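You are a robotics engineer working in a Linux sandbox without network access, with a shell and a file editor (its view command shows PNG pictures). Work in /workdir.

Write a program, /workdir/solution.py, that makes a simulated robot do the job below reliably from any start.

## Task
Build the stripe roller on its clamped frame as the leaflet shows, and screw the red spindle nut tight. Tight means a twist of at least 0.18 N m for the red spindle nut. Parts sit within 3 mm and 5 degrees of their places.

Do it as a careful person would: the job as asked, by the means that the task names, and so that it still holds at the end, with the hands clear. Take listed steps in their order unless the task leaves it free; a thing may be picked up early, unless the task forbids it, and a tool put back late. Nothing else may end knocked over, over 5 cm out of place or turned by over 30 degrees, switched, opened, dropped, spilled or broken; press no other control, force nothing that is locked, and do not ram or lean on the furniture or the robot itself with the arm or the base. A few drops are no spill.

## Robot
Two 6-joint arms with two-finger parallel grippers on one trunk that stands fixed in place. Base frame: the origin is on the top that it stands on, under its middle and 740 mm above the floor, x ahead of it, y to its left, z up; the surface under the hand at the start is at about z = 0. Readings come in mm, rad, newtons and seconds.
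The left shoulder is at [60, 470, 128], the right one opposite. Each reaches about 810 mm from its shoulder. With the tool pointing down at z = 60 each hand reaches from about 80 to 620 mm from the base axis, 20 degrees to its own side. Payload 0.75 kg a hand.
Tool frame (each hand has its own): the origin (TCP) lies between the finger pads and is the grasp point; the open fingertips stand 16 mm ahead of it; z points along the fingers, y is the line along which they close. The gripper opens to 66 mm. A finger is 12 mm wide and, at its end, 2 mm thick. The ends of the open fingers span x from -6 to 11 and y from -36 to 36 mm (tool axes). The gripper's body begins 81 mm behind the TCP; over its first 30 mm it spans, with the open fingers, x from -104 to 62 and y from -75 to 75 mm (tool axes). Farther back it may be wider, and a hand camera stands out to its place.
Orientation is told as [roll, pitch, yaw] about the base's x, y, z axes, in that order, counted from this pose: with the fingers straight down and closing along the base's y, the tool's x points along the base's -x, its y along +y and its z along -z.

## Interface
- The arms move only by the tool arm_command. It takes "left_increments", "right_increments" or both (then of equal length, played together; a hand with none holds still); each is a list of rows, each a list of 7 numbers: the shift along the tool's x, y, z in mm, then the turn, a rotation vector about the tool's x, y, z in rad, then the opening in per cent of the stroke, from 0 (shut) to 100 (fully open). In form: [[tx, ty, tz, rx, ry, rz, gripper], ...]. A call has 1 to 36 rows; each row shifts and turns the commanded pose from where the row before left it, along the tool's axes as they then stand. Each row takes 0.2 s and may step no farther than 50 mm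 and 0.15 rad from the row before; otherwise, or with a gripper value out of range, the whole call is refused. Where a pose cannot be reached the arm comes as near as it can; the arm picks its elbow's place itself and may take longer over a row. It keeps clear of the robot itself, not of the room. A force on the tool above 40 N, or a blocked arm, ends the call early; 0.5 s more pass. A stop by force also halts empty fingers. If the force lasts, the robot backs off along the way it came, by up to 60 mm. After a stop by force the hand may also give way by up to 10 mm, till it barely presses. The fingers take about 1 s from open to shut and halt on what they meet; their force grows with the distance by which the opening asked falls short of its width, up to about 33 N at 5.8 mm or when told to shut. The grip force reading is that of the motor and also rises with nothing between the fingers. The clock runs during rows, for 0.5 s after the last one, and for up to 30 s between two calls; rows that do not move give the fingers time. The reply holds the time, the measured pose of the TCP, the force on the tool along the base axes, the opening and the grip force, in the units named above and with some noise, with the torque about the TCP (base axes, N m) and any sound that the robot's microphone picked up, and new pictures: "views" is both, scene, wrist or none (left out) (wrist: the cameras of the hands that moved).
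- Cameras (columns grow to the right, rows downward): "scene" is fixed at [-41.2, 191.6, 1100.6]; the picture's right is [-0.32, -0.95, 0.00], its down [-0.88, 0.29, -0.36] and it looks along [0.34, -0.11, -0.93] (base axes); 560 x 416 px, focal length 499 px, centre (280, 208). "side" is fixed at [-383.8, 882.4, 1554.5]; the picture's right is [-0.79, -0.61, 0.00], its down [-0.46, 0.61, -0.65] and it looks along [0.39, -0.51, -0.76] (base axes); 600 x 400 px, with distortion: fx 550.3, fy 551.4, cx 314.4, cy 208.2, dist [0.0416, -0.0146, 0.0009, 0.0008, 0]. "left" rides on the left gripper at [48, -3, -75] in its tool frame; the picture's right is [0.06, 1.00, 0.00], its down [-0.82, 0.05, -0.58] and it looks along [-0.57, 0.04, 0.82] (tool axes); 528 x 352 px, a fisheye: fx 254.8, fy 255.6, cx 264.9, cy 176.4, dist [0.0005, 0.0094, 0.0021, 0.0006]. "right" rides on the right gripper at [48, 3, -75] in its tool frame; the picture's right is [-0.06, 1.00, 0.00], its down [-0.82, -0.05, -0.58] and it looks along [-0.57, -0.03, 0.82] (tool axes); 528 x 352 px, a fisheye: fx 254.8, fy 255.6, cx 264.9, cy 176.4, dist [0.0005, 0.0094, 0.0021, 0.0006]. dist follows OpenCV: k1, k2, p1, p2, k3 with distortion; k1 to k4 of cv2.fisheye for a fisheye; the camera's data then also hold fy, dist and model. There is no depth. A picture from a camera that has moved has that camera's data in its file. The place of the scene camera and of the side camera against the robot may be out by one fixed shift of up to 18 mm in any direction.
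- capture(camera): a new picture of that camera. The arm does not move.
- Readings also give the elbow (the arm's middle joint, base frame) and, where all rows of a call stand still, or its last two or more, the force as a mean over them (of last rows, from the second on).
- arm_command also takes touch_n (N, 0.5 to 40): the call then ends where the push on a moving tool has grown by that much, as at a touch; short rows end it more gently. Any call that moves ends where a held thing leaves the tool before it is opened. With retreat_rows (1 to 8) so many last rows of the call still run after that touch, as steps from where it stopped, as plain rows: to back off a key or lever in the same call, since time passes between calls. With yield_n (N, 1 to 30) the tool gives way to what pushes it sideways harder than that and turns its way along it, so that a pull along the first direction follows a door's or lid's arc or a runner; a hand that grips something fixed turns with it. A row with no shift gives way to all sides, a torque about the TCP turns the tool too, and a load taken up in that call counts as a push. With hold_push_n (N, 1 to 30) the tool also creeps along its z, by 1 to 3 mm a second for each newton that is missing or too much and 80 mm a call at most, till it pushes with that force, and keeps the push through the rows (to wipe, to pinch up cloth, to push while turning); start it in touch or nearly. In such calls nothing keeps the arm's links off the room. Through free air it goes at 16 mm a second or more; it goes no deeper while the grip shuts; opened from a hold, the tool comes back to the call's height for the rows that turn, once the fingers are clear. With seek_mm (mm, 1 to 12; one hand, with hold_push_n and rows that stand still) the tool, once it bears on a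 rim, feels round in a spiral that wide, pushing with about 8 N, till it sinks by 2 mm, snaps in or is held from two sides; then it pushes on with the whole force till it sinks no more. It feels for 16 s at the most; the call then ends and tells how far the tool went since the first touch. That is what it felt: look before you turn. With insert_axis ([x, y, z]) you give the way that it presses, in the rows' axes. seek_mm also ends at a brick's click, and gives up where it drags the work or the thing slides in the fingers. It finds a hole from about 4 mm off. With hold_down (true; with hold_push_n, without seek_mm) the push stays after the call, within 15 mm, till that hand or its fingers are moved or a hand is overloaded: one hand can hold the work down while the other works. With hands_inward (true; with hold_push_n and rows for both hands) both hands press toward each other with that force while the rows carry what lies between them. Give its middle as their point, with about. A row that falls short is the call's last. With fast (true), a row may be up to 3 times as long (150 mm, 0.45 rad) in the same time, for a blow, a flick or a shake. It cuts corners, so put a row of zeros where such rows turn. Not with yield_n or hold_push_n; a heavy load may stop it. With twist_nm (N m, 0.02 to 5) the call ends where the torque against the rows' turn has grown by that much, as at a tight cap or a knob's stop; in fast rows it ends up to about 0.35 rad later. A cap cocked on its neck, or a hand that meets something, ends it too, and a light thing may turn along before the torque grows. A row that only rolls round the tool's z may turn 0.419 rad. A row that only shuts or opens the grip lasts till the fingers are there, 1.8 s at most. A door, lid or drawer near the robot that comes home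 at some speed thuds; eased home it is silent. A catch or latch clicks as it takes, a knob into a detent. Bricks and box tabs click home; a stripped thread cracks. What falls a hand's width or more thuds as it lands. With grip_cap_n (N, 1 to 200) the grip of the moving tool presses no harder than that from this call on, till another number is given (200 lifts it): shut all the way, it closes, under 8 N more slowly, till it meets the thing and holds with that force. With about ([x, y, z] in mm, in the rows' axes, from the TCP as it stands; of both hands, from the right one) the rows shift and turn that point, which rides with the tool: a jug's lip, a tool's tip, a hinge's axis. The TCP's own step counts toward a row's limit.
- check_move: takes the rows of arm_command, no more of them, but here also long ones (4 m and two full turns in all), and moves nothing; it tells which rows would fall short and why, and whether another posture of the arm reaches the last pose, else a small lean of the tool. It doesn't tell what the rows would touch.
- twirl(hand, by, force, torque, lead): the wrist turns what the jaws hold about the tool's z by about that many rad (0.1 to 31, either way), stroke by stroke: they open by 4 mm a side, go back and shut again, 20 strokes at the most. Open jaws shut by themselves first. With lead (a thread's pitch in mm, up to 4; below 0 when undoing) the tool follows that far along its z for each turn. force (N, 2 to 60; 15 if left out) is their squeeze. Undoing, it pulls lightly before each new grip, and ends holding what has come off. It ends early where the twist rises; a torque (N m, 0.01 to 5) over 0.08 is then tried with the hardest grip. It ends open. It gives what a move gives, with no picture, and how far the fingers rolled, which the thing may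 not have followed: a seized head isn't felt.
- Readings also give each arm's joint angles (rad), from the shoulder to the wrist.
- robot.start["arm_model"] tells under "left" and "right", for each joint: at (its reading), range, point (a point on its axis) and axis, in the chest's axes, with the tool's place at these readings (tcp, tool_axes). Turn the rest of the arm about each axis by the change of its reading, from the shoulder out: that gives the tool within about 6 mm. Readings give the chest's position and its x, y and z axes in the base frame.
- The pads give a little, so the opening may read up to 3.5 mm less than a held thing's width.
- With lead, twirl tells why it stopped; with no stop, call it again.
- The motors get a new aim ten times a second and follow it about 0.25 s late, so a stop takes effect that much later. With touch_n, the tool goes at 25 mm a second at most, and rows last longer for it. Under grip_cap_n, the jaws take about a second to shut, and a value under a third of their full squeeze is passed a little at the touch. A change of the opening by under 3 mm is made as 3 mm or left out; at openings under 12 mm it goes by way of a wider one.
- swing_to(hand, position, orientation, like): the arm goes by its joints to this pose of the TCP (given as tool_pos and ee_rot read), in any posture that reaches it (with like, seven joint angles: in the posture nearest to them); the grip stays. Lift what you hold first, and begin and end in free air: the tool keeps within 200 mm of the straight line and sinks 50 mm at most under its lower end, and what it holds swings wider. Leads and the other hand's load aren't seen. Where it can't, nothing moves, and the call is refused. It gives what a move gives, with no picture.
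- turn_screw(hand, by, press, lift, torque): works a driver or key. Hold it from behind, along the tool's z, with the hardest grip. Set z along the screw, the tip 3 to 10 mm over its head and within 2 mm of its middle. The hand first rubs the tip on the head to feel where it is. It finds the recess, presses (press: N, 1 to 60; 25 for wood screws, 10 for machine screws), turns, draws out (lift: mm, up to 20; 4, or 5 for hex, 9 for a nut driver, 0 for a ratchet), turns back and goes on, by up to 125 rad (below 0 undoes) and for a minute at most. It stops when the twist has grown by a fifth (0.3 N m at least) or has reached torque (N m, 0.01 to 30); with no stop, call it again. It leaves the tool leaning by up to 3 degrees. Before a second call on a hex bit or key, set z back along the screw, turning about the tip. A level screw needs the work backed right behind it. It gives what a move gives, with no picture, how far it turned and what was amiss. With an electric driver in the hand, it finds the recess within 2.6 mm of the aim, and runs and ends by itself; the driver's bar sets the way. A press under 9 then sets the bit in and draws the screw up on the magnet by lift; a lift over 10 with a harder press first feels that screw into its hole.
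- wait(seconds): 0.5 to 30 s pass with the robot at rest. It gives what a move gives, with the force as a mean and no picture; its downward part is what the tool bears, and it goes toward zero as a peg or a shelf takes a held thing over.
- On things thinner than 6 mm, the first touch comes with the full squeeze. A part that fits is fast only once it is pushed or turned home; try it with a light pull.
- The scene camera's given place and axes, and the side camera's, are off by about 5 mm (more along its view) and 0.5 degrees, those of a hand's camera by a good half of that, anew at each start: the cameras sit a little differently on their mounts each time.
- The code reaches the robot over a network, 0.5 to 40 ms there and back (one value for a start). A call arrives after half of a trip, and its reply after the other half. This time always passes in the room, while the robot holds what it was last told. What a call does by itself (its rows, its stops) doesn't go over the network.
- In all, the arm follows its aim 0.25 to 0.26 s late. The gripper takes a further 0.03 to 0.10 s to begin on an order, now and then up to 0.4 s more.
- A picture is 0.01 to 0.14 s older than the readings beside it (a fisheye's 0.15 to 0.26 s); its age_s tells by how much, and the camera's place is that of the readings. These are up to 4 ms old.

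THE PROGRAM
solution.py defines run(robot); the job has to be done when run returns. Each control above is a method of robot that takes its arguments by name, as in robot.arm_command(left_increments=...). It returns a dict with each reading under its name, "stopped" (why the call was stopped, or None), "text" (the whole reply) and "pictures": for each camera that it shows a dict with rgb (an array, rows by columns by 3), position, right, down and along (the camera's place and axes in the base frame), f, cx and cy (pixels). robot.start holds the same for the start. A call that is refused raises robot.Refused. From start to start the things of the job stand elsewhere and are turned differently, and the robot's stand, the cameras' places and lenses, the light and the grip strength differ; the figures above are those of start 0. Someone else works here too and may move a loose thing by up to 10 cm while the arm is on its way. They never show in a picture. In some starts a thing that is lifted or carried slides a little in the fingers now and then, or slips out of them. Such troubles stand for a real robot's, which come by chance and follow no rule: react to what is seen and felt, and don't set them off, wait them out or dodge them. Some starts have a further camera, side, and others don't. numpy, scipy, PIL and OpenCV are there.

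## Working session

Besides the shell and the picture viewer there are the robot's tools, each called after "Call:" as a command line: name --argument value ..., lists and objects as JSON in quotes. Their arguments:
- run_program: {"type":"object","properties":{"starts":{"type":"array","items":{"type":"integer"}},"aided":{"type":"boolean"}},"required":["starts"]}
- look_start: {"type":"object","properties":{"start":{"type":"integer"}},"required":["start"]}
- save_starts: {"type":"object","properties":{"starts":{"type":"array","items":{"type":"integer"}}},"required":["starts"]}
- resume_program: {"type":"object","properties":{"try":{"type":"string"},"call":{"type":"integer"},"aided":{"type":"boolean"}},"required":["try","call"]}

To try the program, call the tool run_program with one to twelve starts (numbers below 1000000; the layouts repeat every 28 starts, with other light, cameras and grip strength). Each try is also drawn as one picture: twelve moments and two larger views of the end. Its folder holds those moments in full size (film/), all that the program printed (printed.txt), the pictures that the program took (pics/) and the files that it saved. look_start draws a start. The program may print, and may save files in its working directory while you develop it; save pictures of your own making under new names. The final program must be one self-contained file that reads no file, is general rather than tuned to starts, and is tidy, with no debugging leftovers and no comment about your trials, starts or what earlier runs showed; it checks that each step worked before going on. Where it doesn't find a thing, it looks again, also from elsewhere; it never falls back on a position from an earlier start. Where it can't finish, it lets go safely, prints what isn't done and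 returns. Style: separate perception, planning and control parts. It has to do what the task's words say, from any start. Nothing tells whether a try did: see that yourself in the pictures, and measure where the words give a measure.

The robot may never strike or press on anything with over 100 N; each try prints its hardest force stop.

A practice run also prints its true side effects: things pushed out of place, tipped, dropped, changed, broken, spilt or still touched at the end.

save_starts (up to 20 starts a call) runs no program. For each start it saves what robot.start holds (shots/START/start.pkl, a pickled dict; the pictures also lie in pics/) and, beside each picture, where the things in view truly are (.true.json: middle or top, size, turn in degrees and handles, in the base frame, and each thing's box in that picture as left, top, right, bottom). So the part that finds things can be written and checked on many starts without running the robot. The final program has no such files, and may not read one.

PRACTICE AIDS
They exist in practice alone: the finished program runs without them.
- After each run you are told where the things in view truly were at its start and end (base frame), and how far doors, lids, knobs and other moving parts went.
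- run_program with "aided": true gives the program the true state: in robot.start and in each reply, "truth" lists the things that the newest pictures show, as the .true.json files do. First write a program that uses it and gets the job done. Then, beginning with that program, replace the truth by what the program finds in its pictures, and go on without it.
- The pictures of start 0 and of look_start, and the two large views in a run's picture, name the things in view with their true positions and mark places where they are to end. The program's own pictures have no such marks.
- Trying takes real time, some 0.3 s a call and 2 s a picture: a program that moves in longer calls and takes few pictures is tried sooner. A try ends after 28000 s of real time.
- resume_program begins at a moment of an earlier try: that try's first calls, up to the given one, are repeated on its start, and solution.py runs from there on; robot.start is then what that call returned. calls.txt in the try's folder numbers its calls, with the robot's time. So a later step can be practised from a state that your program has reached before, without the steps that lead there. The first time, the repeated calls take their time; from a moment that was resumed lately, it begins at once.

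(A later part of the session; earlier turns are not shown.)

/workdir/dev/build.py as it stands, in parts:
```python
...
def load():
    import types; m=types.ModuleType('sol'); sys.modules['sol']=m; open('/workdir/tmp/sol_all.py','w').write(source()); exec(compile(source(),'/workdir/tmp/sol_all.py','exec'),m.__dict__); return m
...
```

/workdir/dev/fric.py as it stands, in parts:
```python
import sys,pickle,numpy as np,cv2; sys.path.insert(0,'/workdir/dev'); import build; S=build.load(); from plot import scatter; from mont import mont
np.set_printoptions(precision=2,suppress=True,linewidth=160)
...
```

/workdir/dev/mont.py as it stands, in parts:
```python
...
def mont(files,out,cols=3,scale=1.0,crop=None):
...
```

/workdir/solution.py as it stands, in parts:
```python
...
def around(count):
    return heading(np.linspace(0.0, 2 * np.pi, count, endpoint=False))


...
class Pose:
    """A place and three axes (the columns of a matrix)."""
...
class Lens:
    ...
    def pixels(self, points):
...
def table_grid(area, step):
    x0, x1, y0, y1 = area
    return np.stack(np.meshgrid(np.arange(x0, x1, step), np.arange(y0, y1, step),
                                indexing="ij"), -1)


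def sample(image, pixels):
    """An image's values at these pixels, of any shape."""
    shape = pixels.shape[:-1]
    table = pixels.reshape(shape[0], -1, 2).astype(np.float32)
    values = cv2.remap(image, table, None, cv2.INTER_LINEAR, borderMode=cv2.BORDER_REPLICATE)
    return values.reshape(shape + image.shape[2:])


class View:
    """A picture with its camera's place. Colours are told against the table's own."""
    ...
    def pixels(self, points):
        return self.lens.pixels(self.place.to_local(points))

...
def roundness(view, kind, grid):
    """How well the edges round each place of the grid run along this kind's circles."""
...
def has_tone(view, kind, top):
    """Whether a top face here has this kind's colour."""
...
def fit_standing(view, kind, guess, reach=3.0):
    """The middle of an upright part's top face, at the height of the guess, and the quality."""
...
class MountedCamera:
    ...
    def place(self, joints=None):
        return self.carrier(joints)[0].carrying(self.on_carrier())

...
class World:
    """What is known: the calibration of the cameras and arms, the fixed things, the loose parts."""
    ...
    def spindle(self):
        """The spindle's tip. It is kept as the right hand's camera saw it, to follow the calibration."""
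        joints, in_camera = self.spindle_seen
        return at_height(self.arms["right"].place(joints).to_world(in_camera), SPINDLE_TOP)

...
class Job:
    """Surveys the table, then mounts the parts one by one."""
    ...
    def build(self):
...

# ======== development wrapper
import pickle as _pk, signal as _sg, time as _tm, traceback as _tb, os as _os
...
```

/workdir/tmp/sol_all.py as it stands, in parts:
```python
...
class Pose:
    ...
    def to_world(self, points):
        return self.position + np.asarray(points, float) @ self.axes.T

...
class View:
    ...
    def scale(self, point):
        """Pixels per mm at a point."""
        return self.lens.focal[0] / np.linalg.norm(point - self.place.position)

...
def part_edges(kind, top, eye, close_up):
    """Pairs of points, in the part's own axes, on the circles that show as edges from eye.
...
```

View /workdir/runs/014_start2/film.png

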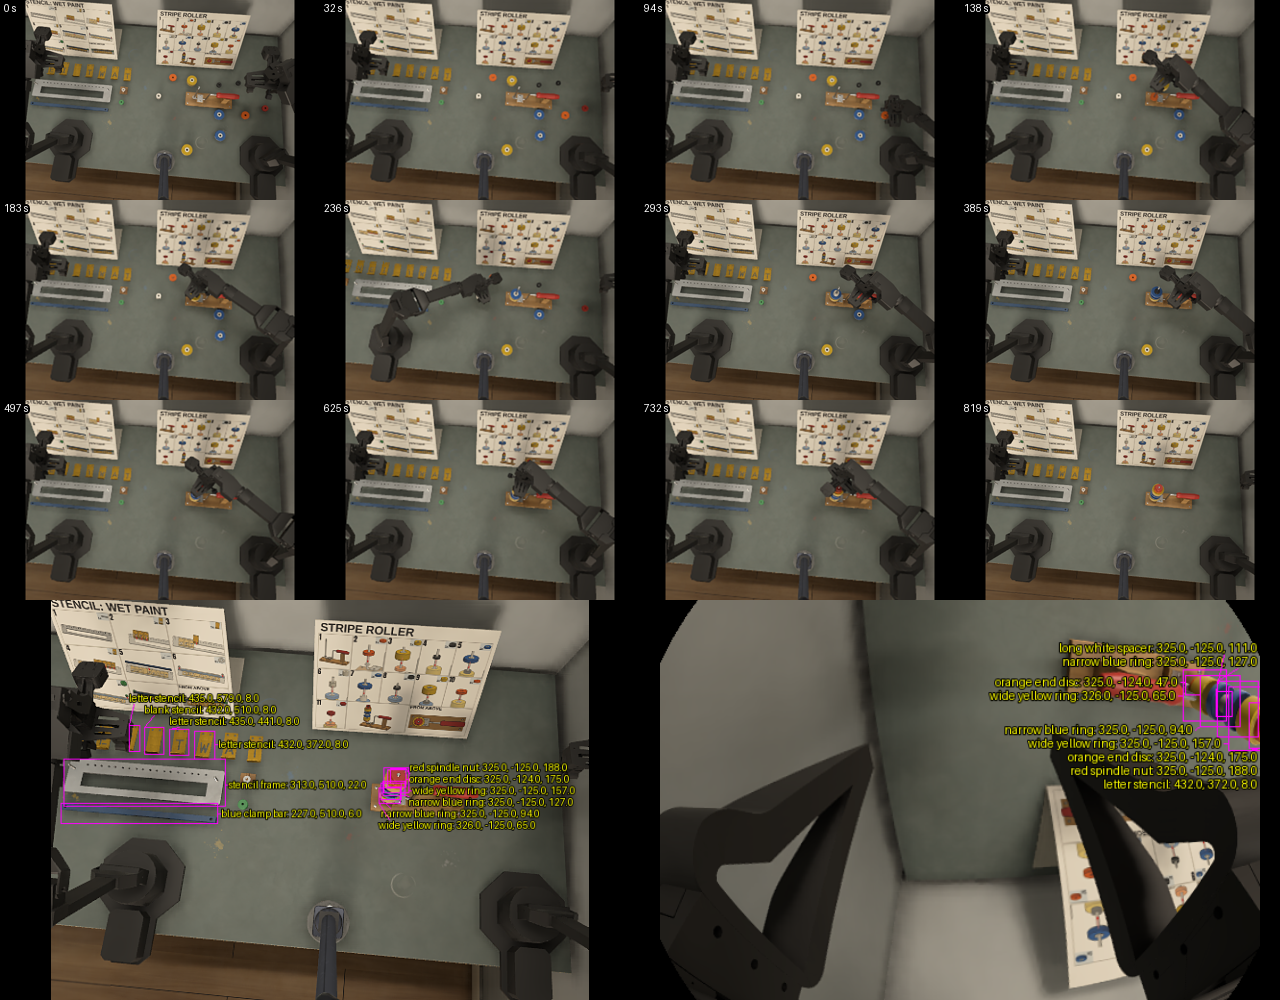

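```bash
cd /workdir; n=$(grep -n "choose == red" runs/014_start2/trace.txt | head -1 | cut -d: -f1); sed -n "$((n+12)),$((n+135))p" runs/014_start2/trace.txt | cut -c1-200 | sed 's/yaw=.*//'
```

```text
    slide miss [ 0.5  -5.55 -0.68] [-0.83  0.03 -0.21] trim [0. 0. 0.] z 61.7
 #270 t490 r n18 [319.6, -119.6, 257.0] op30.4 g32.8 F[-5.1, -6.7, -5.4] Tz0.0   
 #271 pic right
    find_held expected [3.2  0.   3.01] [-0.2   0.09] got [ 0.22 -0.08  4.96] [-9.22  0.09] q0.65
 #272 t492 r n5 [324.7, -124.1, 237.9] op30.4 g33.2 F[5.8, 7.9, 3.2] Tz-0.01   
    slide miss [-1.09  0.61 -0.14] [ 0.31 -0.32  0.14] trim [ 4.65 -3.18  0.  ] z 238.1
 #273 t493 r n4 [324.2, -124.0, 230.2] op30.4 g32.8 F[5.6, 7.0, 2.3] Tz0.03   
    slide miss [-0.62  0.45 -0.43] [-0.02  0.09 -0.16] trim [ 3.56 -2.57 -0.14] z 230.4
 #274 t494 r n4 [324.0, -123.4, 225.2] op30.4 g33.1 F[5.1, 6.4, 2.9] Tz0.03   
    slide miss [-0.43 -0.17 -1.43] [-0.06  0.13 -0.17] trim [ 2.94 -2.11 -0.58] z 225.4
 #275 t497 r n9 [324.1, -122.0, 208.1] op30.4 g33.3 F[6.9, 9.1, 4.7] Tz-0.03   
    slide miss [-0.57 -1.67 -2.3 ] [-0.77  0.73 -0.17] trim [ 2.51 -2.28 -2.01] z 208.2
    enter underside [  0.82   1.94 -11.69]
 #276 t501 r n21 [320.2, -125.3, 205.6] op30.6 g33.1 F[-3.7, -1.7, 4.3] Tz-0.54 {'hold_push_n': 3.0, 'about': [0.21634417461009114, 0.0, 0.0]}  
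 #277 t506 r n21 [323.9, -122.4, 202.3] op29.9 g33.5 F[0.9, 1.1, 3.8] Tz0.05 {'hold_push_n': 3.0, 'about': [0.21634417461009114, 0.0, 0.0]}  
 #278 t511 r n22 [323.3, -125.0, 196.6] op28.9 g32.9 F[-3.6, -6.1, 6.6] Tz0.02 {'hold_push_n': 3.0, 'about': [0.21634417461009114, 0.0, 0.0]}  
 #279 t512 r n2 [328.0, -125.9, 196.7] op41.7 g0.1 F[-0.5, -3.3, 4.2] Tz-0.01   
 #280 t513 r n2 [328.0, -125.8, 196.7] op41.7 g0.0 F[-0.3, -2.9, 3.7] Tz-0.01   
 #281 t517 r n15 [323.8, -123.3, 191.4] op41.8 g0.0 F[-1.3, -0.8, 0.9] Tz0.01   
 #282 t518 r n5 [328.3, -118.3, 197.8] op41.8 g0.2 F[-5.6, -5.9, -2.5] Tz-0.01   
    slide miss [-2.05 -0.73  3.7 ] [-0.69 -0.38  0.86] trim [ 2.51 -2.28 -2.01] z 198.3
 #283 t519 r n2 [326.4, -118.9, 199.4] op41.8 g0.0 F[-4.6, -5.2, -3.5] Tz0.01   
    slide miss [-0.15 -0.14  2.05] [ 0.12 -0.19  0.42] trim [ 0.46 -3.01  1.69] z 199.9
 #284 t520 r n2 [326.8, -118.7, 199.9] op41.8 g0.0 F[-2.4, -4.1, -3.6] Tz-0.01   
    slide miss [-0.55 -0.34  1.56] [-0.04 -0.15  0.19] trim [ 0.31 -3.15  3.74] z 200.4
 #285 t521 r n2 [326.4, -119.2, 200.9] op41.8 g0.0 F[-3.4, -4.7, -3.1] Tz-0.03   
    slide miss [-0.15  0.16  0.55] [ 0.12 -0.2   0.08] trim [-0.24 -3.49  5.3 ] z 201.4
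 #286 t523 r n2 [327.9, -120.2, 200.9] op30.3 g17.3 F[-1.5, -4.4, 1.1] Tz0.05 {'grip_cap_n': 20.0}  
 #287 t529 r n23 [323.9, -121.3, 200.1] op30.3 g17.7 F[-4.3, -4.8, -0.3] Tz0.06 {'twist_nm': 0.1}  
 #288 t530 r n2 [325.1, -120.2, 201.1] op42.2 g0.1 F[-3.3, -4.1, -2.4] Tz0.02   
 #289 t534 r n15 [326.9, -119.0, 201.7] op42.2 g0.0 F[-0.7, -1.3, 0.2] Tz0.01   
 #290 t535 r n2 [327.0, -119.0, 201.8] op42.2 g0.1 F[2.5, 1.8, -0.1] Tz-0.01   
    slide miss [-0.74 -0.03 -0.35] [-0.   -0.02 -0.11] trim [-0.24 -3.49  5.3 ] z 202.3
 #291 t536 r n2 [328.3, -120.1, 201.7] op29.9 g17.3 F[-2.5, -3.5, 0.0] Tz0.0 {'grip_cap_n': 20.0}  
 #292 t539 r n24 [328.3, -126.2, 201.0] op29.6 g19.0 F[-0.6, 1.4, 1.5] Tz-0.04 {'twist_nm': 0.1} stopped in row 6 (right hand): the torque grew by the amount asked; the commanded pose is now the measu
 #293 t540 r n2 [328.5, -125.9, 201.0] op41.7 g0.1 F[0.8, 0.4, 1.9] Tz0.03   
 #294 t542 r n5 [327.5, -126.0, 201.0] op41.7 g0.0 F[0.2, 1.9, 1.1] Tz0.05   
 #295 t543 r n2 [327.3, -121.1, 202.9] op41.7 g0.1 F[3.9, 3.9, -0.5] Tz0.05   
    slide miss [-1.03  2.06 -1.46] [ 0.19  0.23 -0.93] trim [-0.24 -3.49  5.3 ] z 203.5
 #296 t544 r n2 [326.0, -119.0, 203.3] op41.7 g0.0 F[0.9, 3.1, 0.0] Tz0.02   
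    slide miss [ 0.25 -0.05 -1.85] [ 0.05  0.35 -0.53] trim [-1.27 -1.43  3.84] z 203.9
 #297 t545 r n2 [326.2, -118.8, 203.4] op41.7 g0.0 F[3.0, 3.5, 1.0] Tz-0.03   
    slide miss [ 0.05 -0.25 -1.94] [-0.11  0.33 -0.36] trim [-1.02 -1.48  1.99] z 203.9
 #298 t546 r n2 [325.8, -119.3, 203.4] op41.7 g0.0 F[-1.5, -3.4, -2.4] Tz0.02   
    slide miss [ 0.45  0.26 -1.95] [-0.01  0.18 -0.24] trim [-0.97 -1.72  0.05] z 203.9
 #299 t547 r n2 [325.9, -119.2, 203.4] op41.7 g0.0 F[0.0, 1.2, 0.7] Tz-0.04   
    slide miss [ 0.35  0.16 -1.94] [-0.09  0.17 -0.19] trim [-0.52 -1.47 -1.9 ] z 203.9
 #300 t548 r n2 [326.1, -119.4, 203.4] op30.6 g33.0 F[-2.1, -2.9, -0.3] Tz0.0 {'grip_cap_n': 200.0}  
 #301 t549 r n3 [326.3, -119.5, 203.4] op30.6 g33.0 F[1.1, -0.4, 2.5] Tz0.09   
 #302 t550 r n3 [326.4, -119.8, 203.2] op30.6 g32.4 F[1.1, 1.0, 1.5] Tz0.05   
 #303 t551 r n3 [326.6, -119.9, 203.2] op30.6 g33.2 F[2.6, 2.3, 1.4] Tz0.07   
 #304 t552 r n3 [326.8, -120.1, 203.1] op30.6 g33.1 F[1.3, -1.0, 2.1] Tz0.03   
 #305 t554 r n3 [326.9, -120.3, 203.1] op30.6 g33.5 F[-0.1, -1.7, -0.4] Tz0.09   
 #306 t555 r n3 [327.0, -120.6, 203.1] op30.6 g32.9 F[-4.4, -5.0, -0.2] Tz0.06   
 #307 t556 r n3 [327.2, -120.8, 203.1] op30.6 g32.6 F[-4.1, -6.2, -5.2] Tz0.05   
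 #308 t557 r n3 [327.3, -121.1, 203.1] op30.6 g33.0 F[2.0, 0.7, 4.0] Tz0.04   
    wound 0.035571400612926664 [0.05814346010119612]
 #309 t558 r n2 [326.3, -118.9, 203.0] op41.7 g0.1 F[2.1, 2.5, 1.6] Tz0.04   
 #310 t560 r n9 [325.0, -118.6, 202.7] op41.7 g0.1 F[-1.4, -0.8, -0.2] Tz-0.04   
 #311 t562 r n2 [325.2, -118.4, 202.6] op41.7 g0.1 F[0.8, 2.1, 1.5] Tz0.0   
    slide miss [ 1.04 -0.65 -1.13] [-0.26 -0.02  0.4 ] trim [-0.16 -1.31 -3.84] z 203.1
 #312 t563 r n2 [327.7, -120.4, 202.8] op29.9 g18.4 F[2.9, 3.4, 7.2] Tz-0.05 {'grip_cap_n': 20.0}  
 #313 t566 r n23 [328.1, -126.7, 201.8] op29.8 g18.2 F[0.5, 1.5, 1.6] Tz-0.07 {'twist_nm': 0.1} stopped in row 6 (right hand): the torque grew by the amount asked; the commanded pose is now the measur
 #314 t567 r n2 [328.2, -126.5, 201.8] op41.7 g0.0 F[-0.1, 0.6, 0.3] Tz-0.02   
 #315 t569 r n5 [327.8, -126.7, 201.9] op41.7 g0.1 F[-0.3, 0.3, 0.7] Tz0.06   
 #316 t570 r n2 [327.7, -121.1, 201.7] op41.7 g0.0 F[-1.5, -2.3, -0.2] Tz-0.02   
    slide miss [-1.43  2.07 -0.23] [-0.22 -0.09  0.02] trim [-0.16 -1.31 -3.84] z 202.2
 #317 t570 r n2 [325.5, -119.1, 201.4] op41.7 g0.0 F[-3.2, -4.7, -2.1] Tz0.03   
    slide miss [0.75 0.05 0.07] [-0.31 -0.01  0.02] trim [-1.59  0.76 -4.08] z 201.9
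 #318 t572 r n2 [326.4, -119.0, 200.6] op30.1 g33.3 F[-0.5, -1.4, 3.4] Tz0.02 {'grip_cap_n': 200.0}  
 #319 t573 r n3 [326.6, -119.2, 200.6] op30.1 g32.9 F[-5.1, -7.3, 0.5] Tz0.06   
 #320 t574 r n3 [326.8, -119.3, 200.5] op30.1 g32.4 F[0.7, -1.3, 3.1] Tz0.04   
 #321 t575 r n3 [326.9, -119.6, 200.4] op30.1 g33.2 F[-2.6, -6.2, 0.8] Tz0.08   
 #322 t576 r n3 [327.1, -119.8, 200.4] op30.1 g33.1 F[-4.8, -7.9, -0.1] Tz0.04   
 #323 t578 r n3 [327.3, -120.0, 200.4] op30.1 g33.1 F[0.5, -3.5, 3.0] Tz0.07   
 #324 t579 r n3 [327.5, -120.2, 200.5] op30.1 g32.9 F[2.9, 1.1, 4.8] Tz0.06   
 #325 t580 r n3 [327.6, -120.4, 200.5] op30.1 g33.4 F[-3.3, -6.7, -0.7] Tz0.05   
 #326 t581 r n3 [327.8, -120.7, 200.4] op30.1 g32.9 F[-4.3, -9.3, 0.1] Tz0.07   
    wound 0.01993372182453782 [0.05814346010119612]
 #327 t582 r n2 [323.7, -116.5, 200.5] op42.2 g0.5 F[-3.7, -6.5, -2.2] Tz0.03   
 #328 t584 r n9 [324.0, -116.5, 200.7] op42.2 g0.1 F[-0.6, 0.1, 0.6] Tz0.03   
 #329 t585 r n2 [324.3, -116.7, 200.8] op42.2 g0.3 F[1.6, 3.1, 1.7] Tz-0.04   
    slide miss [ 1.92 -2.36  0.66] [-0.13 -0.01  0.51] trim [-1.59  0.76 -4.08] z 201.3
 #330 t586 r n2 [326.1, -117.8, 199.7] op42.2 g0.0 F[3.8, 6.1, 3.0] Tz-0.05   
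    slide miss [ 0.14 -1.25  1.76] [-0.13 -0.03 -0.  ] trim [ 0.33 -1.6  -3.41] z 200.2
 #331 t587 r n2 [326.0, -117.9, 199.7] op42.2 g0.0 F[3.2, 5.0, 0.4] Tz-0.04   
    slide miss [ 0.24 -1.15  1.76] [-0.13 -0.03 -0.  ] trim [ 0.47 -2.85 -1.65] z 200.2
 #332 t588 r n2 [325.3, -120.6, 199.9] op42.2 g0.0 F[-1.4, -2.0, -3.5] Tz0.02   
    slide miss [0.96 1.56 1.52] [ 0.68 -0.29  0.01] trim [ 0.71 -4.    0.11] z 200.5
 #333 t589 r n2 [326.9, -119.7, 202.4] op42.2 g0.0 F[-2.1, -3.0, -3.2] Tz0.0   
    slide miss [-0.64  0.67 -0.95] [ 0.13 -0.14  0.12] trim [ 1.67 -2.44  1.63] z 203.0
 #334 t590 r n2 [327.5, -120.6, 202.5] op30.1 g18.9 F[-4.2, -4.0, -3.7] Tz0.02 {'grip_cap_n': 20.0}  
 #335 t593 r n23 [327.6, -127.2, 202.0] op29.8 g17.6 F[0.3, 0.9, 2.0] Tz-0.03 {'twist_nm': 0.1} stopped in row 7 (right hand): the torque grew by the amount asked; the commanded pose is now the measur
 #336 t594 r n2 [327.7, -127.1, 202.0] op41.7 g0.0 F[1.4, -0.3, 1.3] Tz-0.02   
 #337 t596 r n5 [327.4, -127.0, 202.0] op41.7 g0.6 F[2.1, 4.3, 2.2] Tz0.03   
 #338 t597 r n2 [329.1, -122.0, 203.4] op41.7 g0.1 F[-2.4, -3.1, -2.8] Tz0.01   
    slide miss [-2.8   2.99 -1.96] [ 0.24 -0.17 -0.45] trim [ 1.67 -2.44  1.63] z 204.0
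 #339 t598 r n2 [327.2, -118.9, 203.5] op41.7 g0.0 F[-0.3, -1.2, 0.5] Tz0.01   
    slide miss [-0.94 -0.12 -2.04] [-0.18 -0.12 -0.05] trim [-1.13  0.56 -0.33] z 204.0
 #340 t599 r n2 [325.8, -116.5, 201.5] op41.7 g0.0 F[3.3, 4.2, 3.7] Tz0.01   
    slide miss [ 0.43 -2.55 -0.02] [-0.45  0.1  -0.06] trim [-2.07  0.43 -2.37] z 202.0
 #341 t600 r n2 [325.4, -117.4, 199.8] op41.7 g0.0 F[3.5, 5.0, 1.5] Tz-0.01   
    slide miss [ 0.83 -1.65  1.67] [-0.22 -0.08 -0.06] trim [-1.64 -2.12 -2.39] z 200.3
 #342 t601 r n2 [325.5, -118.9, 200.0] op41.7 g0.1 F[0.9, 1.1, -1.3] Tz-0.01   
    slide miss [ 0.75 -0.14  1.43] [ 0.31 -0.06 -0.05] trim [-0.8  -3.77 -0.72] z 200.6
 #343 t602 r n2 [326.0, -119.4, 200.1] op30.1 g33.4 F[0.8, 2.3, 0.1] Tz0.03 {'grip_cap_n': 200.0}  
 #344 t603 r n3 [326.2, -119.8, 199.9] op30.1 g33.1 F[5.0, 4.9, 3.3] Tz0.04   
 #345 t604 r n3 [326.4, -120.0, 199.9] op30.1 g32.9 F[0.6, -0.3, -0.2] Tz0.04   
 #346 t605 r n3 [326.5, -120.1, 199.9] op30.1 g33.3 F[4.8, 5.6, 3.2] Tz0.04   
 #347 t606 r n3 [326.7, -120.3, 199.9] op30.1 g33.3 F[4.1, 5.7, 2.2] Tz0.04   
 #348 t608 r n3 [326.7, -120.4, 199.9] op30.1 g32.9 F[5.4, 7.8, 4.9] Tz0.0   
 #349 t609 r n3 [326.8, -120.6, 199.9] op30.1 g33.3 F[4.2, 5.0, 1.3] Tz0.05   
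 #350 t610 r n3 [327.0, -120.8, 199.9] op30.1 g33.0 F[4.0, 4.2, 0.4] Tz0.08   
 #351 t611 r n3 [326.9, -121.0, 200.2] op30.1 g32.7 F[1.6, 1.7, -0.6] Tz0.01   
    wound 0.020055474599464322 [0.05814346010119612]
 #352 t612 r n2 [326.4, -120.8, 199.9] op42.2 g0.1 F[0.6, 2.6, 1.0] Tz0.05   
 #353 t615 r n9 [325.5, -121.1, 200.1] op42.2 g0.1 F[-2.9, -2.8, -2.9] Tz0.01   
 #354 t616 r n2 [325.5, -121.0, 200.3] op42.2 g0.1 F[-2.1, -2.7, -3.1] Tz0.0   
    slide miss [0.76 1.95 1.12] [0.51 0.01 0.18] trim [-0.8  -3.77 -0.72] z 200.9
 #355 t616 r n2 [325.8, -119.9, 202.0] op42.2 g0.1 F[-2.3, -3.4, -2.8] Tz-0.01   
    slide miss [ 0.45  0.86 -0.56] [0.27 0.08 0.24] trim [-0.04 -1.81  0.4 ] z 202.6
 #356 t618 r n2 [327.0, -120.8, 201.8] op30.3 g17.6 F[1.2, -1.5, -0.3] Tz-0.02 {'grip_cap_n': 20.0}  
 #357 t625 r n23 [324.2, -120.4, 201.2] op30.3 g17.8 F[-2.3, -2.5, -0.1] Tz0.01 {'twist_nm': 0.1}  
 #358 t626 r n2 [325.0, -119.5, 201.3] op42.2 g0.1 F[-2.4, -3.0, -2.1] Tz0.03   
```

```bash
cd /workdir; sed -n 276,284p runs/014_start0/trace.txt | cut -c1-200; sed -n 50,54p runs/014_start0/trace.txt | cut -c1-200;  sed -n 125,130p runs/014_start7/trace.txt | cut -c1-200; sed -n 152,156p runs/014_start7/trace.txt | cut -c1-200; cat dev/mont.py dev/build.py
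```

```text
    choose == short black spacer [290.82 -44.94  10.  ] right tilt 0.0 room 4.5 open 48.0
 #163 t293 r n18 [293.5, -40.9, 64.7] op65.9 g0.0 F[1.1, 1.8, 3.7] Tz0.02   
 #164 t294 r n2 [293.8, -41.6, 62.0] op47.7 g0.2 F[1.4, 4.0, 2.3] Tz-0.02   
 #165 pic right
Trying again: the short black spacer is not where it was
 #166 t301 r n27 [306.1, -471.4, 301.6] op65.9 g0.1 F[5.6, 1.0, 3.6] Tz0.0   
 #167 pic scene
    choose == short black spacer [290.71 -44.87  10.  ] right tilt 0.0 room 4.6 open 48.0
 #168 t309 r n27 [294.8, -40.9, 65.2] op65.9 g0.2 F[0.6, 2.2, 3.3] Tz0.02   
 #33 t83 r n14 [294.4, -41.7, 65.4] op65.9 g0.0 F[0.4, 1.8, 2.5] Tz0.03   
 #34 t84 r n2 [294.3, -41.9, 65.0] op48.0 g0.0 F[0.3, 0.8, 2.8] Tz0.0   
 #35 pic right
Trying again: the short black spacer is not where it was
    choose == orange end disc [ 189.09 -232.82   10.  ] right tilt 0.0 room 34.0 open 62.0
    choose == short black spacer [110.8   46.67  10.  ] right tilt 0.0 room 16.5 open 48.0
 #76 t160 r n21 [106.9, 58.5, 66.3] op66.0 g0.0 F[0.3, 2.5, 3.5] Tz-0.01   
 #77 t162 r n2 [107.5, 58.6, 65.7] op48.1 g0.1 F[-0.4, 1.3, 2.5] Tz-0.03   
 #78 pic right
Trying again: the short black spacer is not where it was
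    choose == short black spacer [ 128.49 -317.59   10.  ] right tilt -0.4 room 20.0 open 48.0
    choose == short black spacer [ 170. -240.   10.] right tilt 0.0 room 18.0 open 48.0
 #92 t188 r n7 [172.1, -227.7, 64.2] op47.6 g0.1 F[2.0, 6.0, -0.5] Tz0.0   
 #93 pic right
Trying again: the short black spacer is not where it was
 #94 t195 r n31 [316.2, -467.2, 304.5] op65.8 g0.1 F[3.3, -0.3, 0.3] Tz-0.03   
import sys
from PIL import Image, ImageDraw
def mont(files,out,cols=3,scale=1.0,crop=None):
    ims=[Image.open(f).convert('RGB') if isinstance(f,str) else Image.fromarray(f) for f in files]
    if crop: ims=[i.crop(crop) for i in ims]
    ims=[i.resize((int(i.width*scale),int(i.height*scale)),Image.LANCZOS) for i in ims]
    w=max(i.width for i in ims);h=max(i.height for i in ims)
    rows=(len(ims)+cols-1)//cols
    W=Image.new('RGB',(w*cols,h*rows))
    for k,i in enumerate(ims):
        if isinstance(files[k],str): ImageDraw.Draw(i).text((3,3),files[k].split('/')[-1],fill=(255,0,255))
        W.paste(i,((k%cols)*w,(k//cols)*h))
    W.save(out)
if __name__=='__main__':
    mont(sys.argv[4:],sys.argv[1],int(sys.argv[2]),float(sys.argv[3]))
import glob,sys
def source(): return ''.join(open(f).read() for f in sorted(glob.glob('/workdir/src/*.py')))
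def load():
    import types; m=types.ModuleType('sol'); sys.modules['sol']=m; open('/workdir/tmp/sol_all.py','w').write(source()); exec(compile(source(),'/workdir/tmp/sol_all.py','exec'),m.__dict__); return m
if __name__=='__main__':
    extra=''.join(open(f).read() for f in sys.argv[1:])
    open('/workdir/solution.py','w').write(source().rstrip('\n')+'\n'+extra); compile(open('/workdir/solution.py').read(),'s','exec')
```

```bash
cd /workdir; cat > dev/lg.py <<'E'
import pickle
def log(run): return pickle.load(open(f'/workdir/runs/{run}/log.pkl','rb'))
def pic(L,n): return list(L[n][2]['pictures'].values())[0]
E
python3 - <<'E'
import sys; sys.path.insert(0,'dev')
from lg import *; from mont import mont
a=log('014_start0'); b=log('014_start7')
mont([pic(a,165)['rgb'],pic(a,35)['rgb'],pic(b,78)['rgb'],pic(b,93)['rgb']],'tmp/m.png',2,1.3)
E
```

```text
(no output)
```

View /workdir/tmp/m.png

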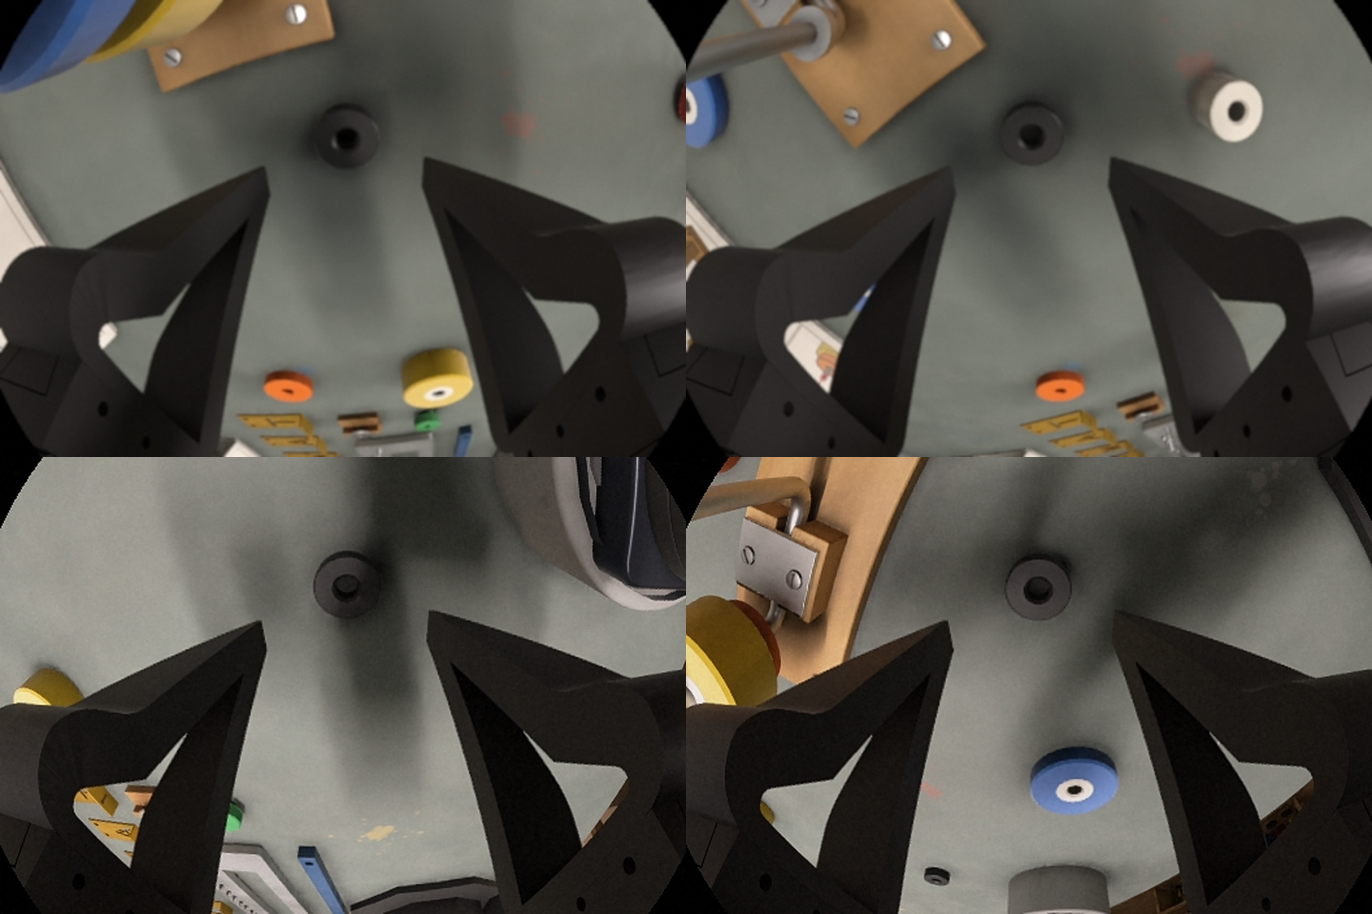

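```bash
cd /workdir; cp solution.py tmp/sol_014.py; cat > dev/replay.py <<'E'
"""Replay a logged run offline with the code that made it; collects every placed view."""
import sys, pickle, types, io, contextlib, numpy as np
sys.path.insert(0,'/workdir/dev')
from lg import *
class Stop(Exception): pass
def replay(run, code, upto=10**9):
    src=open(code).read().split('# ======== development wrapper')[0]
    m=types.ModuleType('old'); sys.modules['old']=m; exec(compile(src,code,'exec'),m.__dict__)
    L=log(run)
    class R:
        Refused=KeyError; start=L[0][2]; n=0
        def __getattr__(s,name):
            def call(**kw):
                s.n+=1
                if s.n>min(upto,len(L)-1): raise Stop
                assert L[s.n][0]==name,(s.n,name,L[s.n][0])
                return L[s.n][2]
            return call
    r=R(); job=m.Job(r); views={}
    v0=m.World.view
    def view(w,c,j,p):
        v=v0(w,c,j,p)
        n=[i for i in range(r.n+1) if any(q is p for q in L[i][2].get('pictures',{}).values())][-1]
        views[n]=dict(pos=v.place.position,axes=v.place.axes,parts=[(q.kind.name,q.top.copy()) for q in w.parts],stack=len(w.stack),spindle=w.spindle() if w.spindle_seen else None,layout=(w.layout.frame and (w.layout.frame.middle,w.layout.frame.yaw),[(l.middle,l.yaw) for l in w.layout.leaflets]),caller=sys._getframe(1).f_code.co_name+'<'+sys._getframe(2).f_code.co_name)
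        return v
    m.World.view=view
    try:
        with contextlib.redirect_stdout(io.StringIO()): job.build()
    except (Stop,m.Unfinished): pass
    return job,views,L
if __name__=='__main__':
    for run in sys.argv[2:]:
        job,views,L=replay(run,sys.argv[1]); pickle.dump(views,open(f'/workdir/runs/{run}/views.pkl','wb')); print(run,len(views))
E
(python3 dev/replay.py tmp/sol_014.py 014_start0 014_start7 & python3 dev/replay.py tmp/sol_014.py 014_start2 014_start19; wait)
python3 - <<'E'
import sys,pickle; sys.path.insert(0,'dev')
from lg import *; import build, numpy as np
np.set_printoptions(precision=2,suppress=True)
S=build.load()
for run in ('014_start0','014_start7','014_start2','014_start19'):
    L=log(run); V=pickle.load(open(f'runs/{run}/views.pkl','rb'))
    for n,d in V.items():
        if d['caller']!='note<pick': continue
        v=S.View(pic(L,n),S.Pose(d['pos'],d['axes']))
        name,top=min(d['parts'],key=lambda p:np.linalg.norm(v.pixels(p[1])-[265,105]))
        kind=[k for k in S.KINDS if k.name==name][0]
        if kind not in (S.BLACK,S.WHITE,S.NUT): continue
        grid=S.table_grid((top[0]-40,top[0]+41,top[1]-40,top[1]+41),2.0)
        sc=S.roundness(v,kind,grid)
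        t,q=S.fit_standing(v,kind,top)
        face = v.pixels(t + S.around(24) * 0.5 * (kind.radius + max(kind.hub, kind.bore)));beside = v.pixels(t + S.around(24) * (kind.radius + 5.0))
        print(run,n,name,'round %.2f'%sc[15:26,15:26].max(),'q %.2f'%q,(t-top)[:2],S.has_tone(v,kind,t),'br %.2f'%(np.median(S.sample(v.light,face))-np.median(S.sample(v.light,beside))),'sat',np.round([np.median(S.sample(v.saturation,r)) for r in (face,beside)],2), 'vs table %.2f'%(np.median(S.sample(v.light,face))-v.table_light))
E
```

```text
014_start2 48
014_start19 46
014_start0 50
014_start7 58
014_start0 35 short black spacer round 0.62 q 0.53 [-0.44  0.5 ] True br -0.14 sat [0.06 0.01] vs table -0.75
014_start0 165 short black spacer round 0.62 q 0.45 [ 0.18 -0.07] True br -0.32 sat [0.07 0.01] vs table -0.95
014_start0 170 short black spacer round 0.58 q 0.34 [ 0.3  -0.13] True br -0.25 sat [0.07 0.01] vs table -0.87
014_start0 175 short black spacer round 0.57 q 0.43 [ 0.12 -0.25] True br -0.25 sat [0.07 0.01] vs table -0.88
014_start0 180 short black spacer round 0.57 q 0.44 [ 0.03 -0.36] True br -0.29 sat [0.07 0.01] vs table -0.91
014_start0 185 short black spacer round 0.60 q 0.42 [ 0.25 -0.1 ] True br -0.28 sat [0.07 0.01] vs table -0.91
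014_start0 190 short black spacer round 0.58 q 0.42 [ 0.22 -0.34] True br -0.27 sat [0.07 0.01] vs table -0.90
014_start0 195 short black spacer round 0.59 q 0.46 [ 0.21 -0.17] True br -0.32 sat [0.07 0.01] vs table -0.95
014_start0 200 short black spacer round 0.60 q 0.44 [ 0.22 -0.46] True br -0.26 sat [0.07 0.01] vs table -0.90
014_start7 78 short black spacer round 0.51 q 0.45 [ 0.95 -0.47] True br -0.29 sat [0.06 0.02] vs table -1.07
014_start7 93 short black spacer round 0.69 q 0.39 [-0.17  0.02] True br -0.08 sat [0.07 0.01] vs table -0.81
014_start7 98 short black spacer round 0.56 q 0.30 [ 1.5  -0.61] True br -0.34 sat [0.06 0.02] vs table -1.20
014_start7 100 short black spacer round 0.65 q 0.36 [0.1  1.11] True br -0.12 sat [0.07 0.01] vs table -0.81
014_start7 105 short black spacer round 0.55 q 0.33 [ 0.91 -0.56] True br -0.42 sat [0.06 0.02] vs table -1.29
014_start7 107 short black spacer round 0.66 q 0.36 [-0.15  1.15] True br -0.10 sat [0.06 0.01] vs table -0.79
```

```bash
cd /workdir; cat > tmp/z.py <<'E'
import sys,pickle; sys.path.insert(0,'dev')
from lg import *; import build, numpy as np, cv2
from mont import mont
np.set_printoptions(precision=2,suppress=True)
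S=build.load(); ims=[]
for run,n in (('014_start0',35),('014_start0',170),('014_start7',78),('014_start7',93),('014_start7',98),('014_start7',100)):
    L=log(run); d=pickle.load(open(f'runs/{run}/views.pkl','rb'))[n]
    v=S.View(pic(L,n),S.Pose(d['pos'],d['axes']))
    name,top=min(d['parts'],key=lambda p:np.linalg.norm(v.pixels(p[1])-[265,105]))
    kind=S.BLACK; t,q=S.fit_standing(v,kind,top)
    c=v.pixels(t).astype(int); K=5
    im=np.clip(pic(L,n)['rgb'][c[1]-40:c[1]+40,c[0]-40:c[0]+40]*2.2,0,255).astype(np.uint8)
    im=cv2.resize(im,None,fx=K,fy=K,interpolation=cv2.INTER_CUBIC)
    P=S.Pose(t,np.eye(3)); e=v.pixels(P.to_world(S.part_edges(kind,P,v.place.position,False)[0]))
    for p in e[::2]: cv2.circle(im,tuple(((p-c+40+.5)*K).astype(int)),1,(255,0,0),-1)
    ims.append(im); print(v.scale(t))
mont(ims,'tmp/m.png',3)
E
python3 tmp/z.py
```

```text
1.8850656873442193
1.9051870895764285
1.971388047608622
1.9496682636635276
1.991495151810118
1.96241641181405
```

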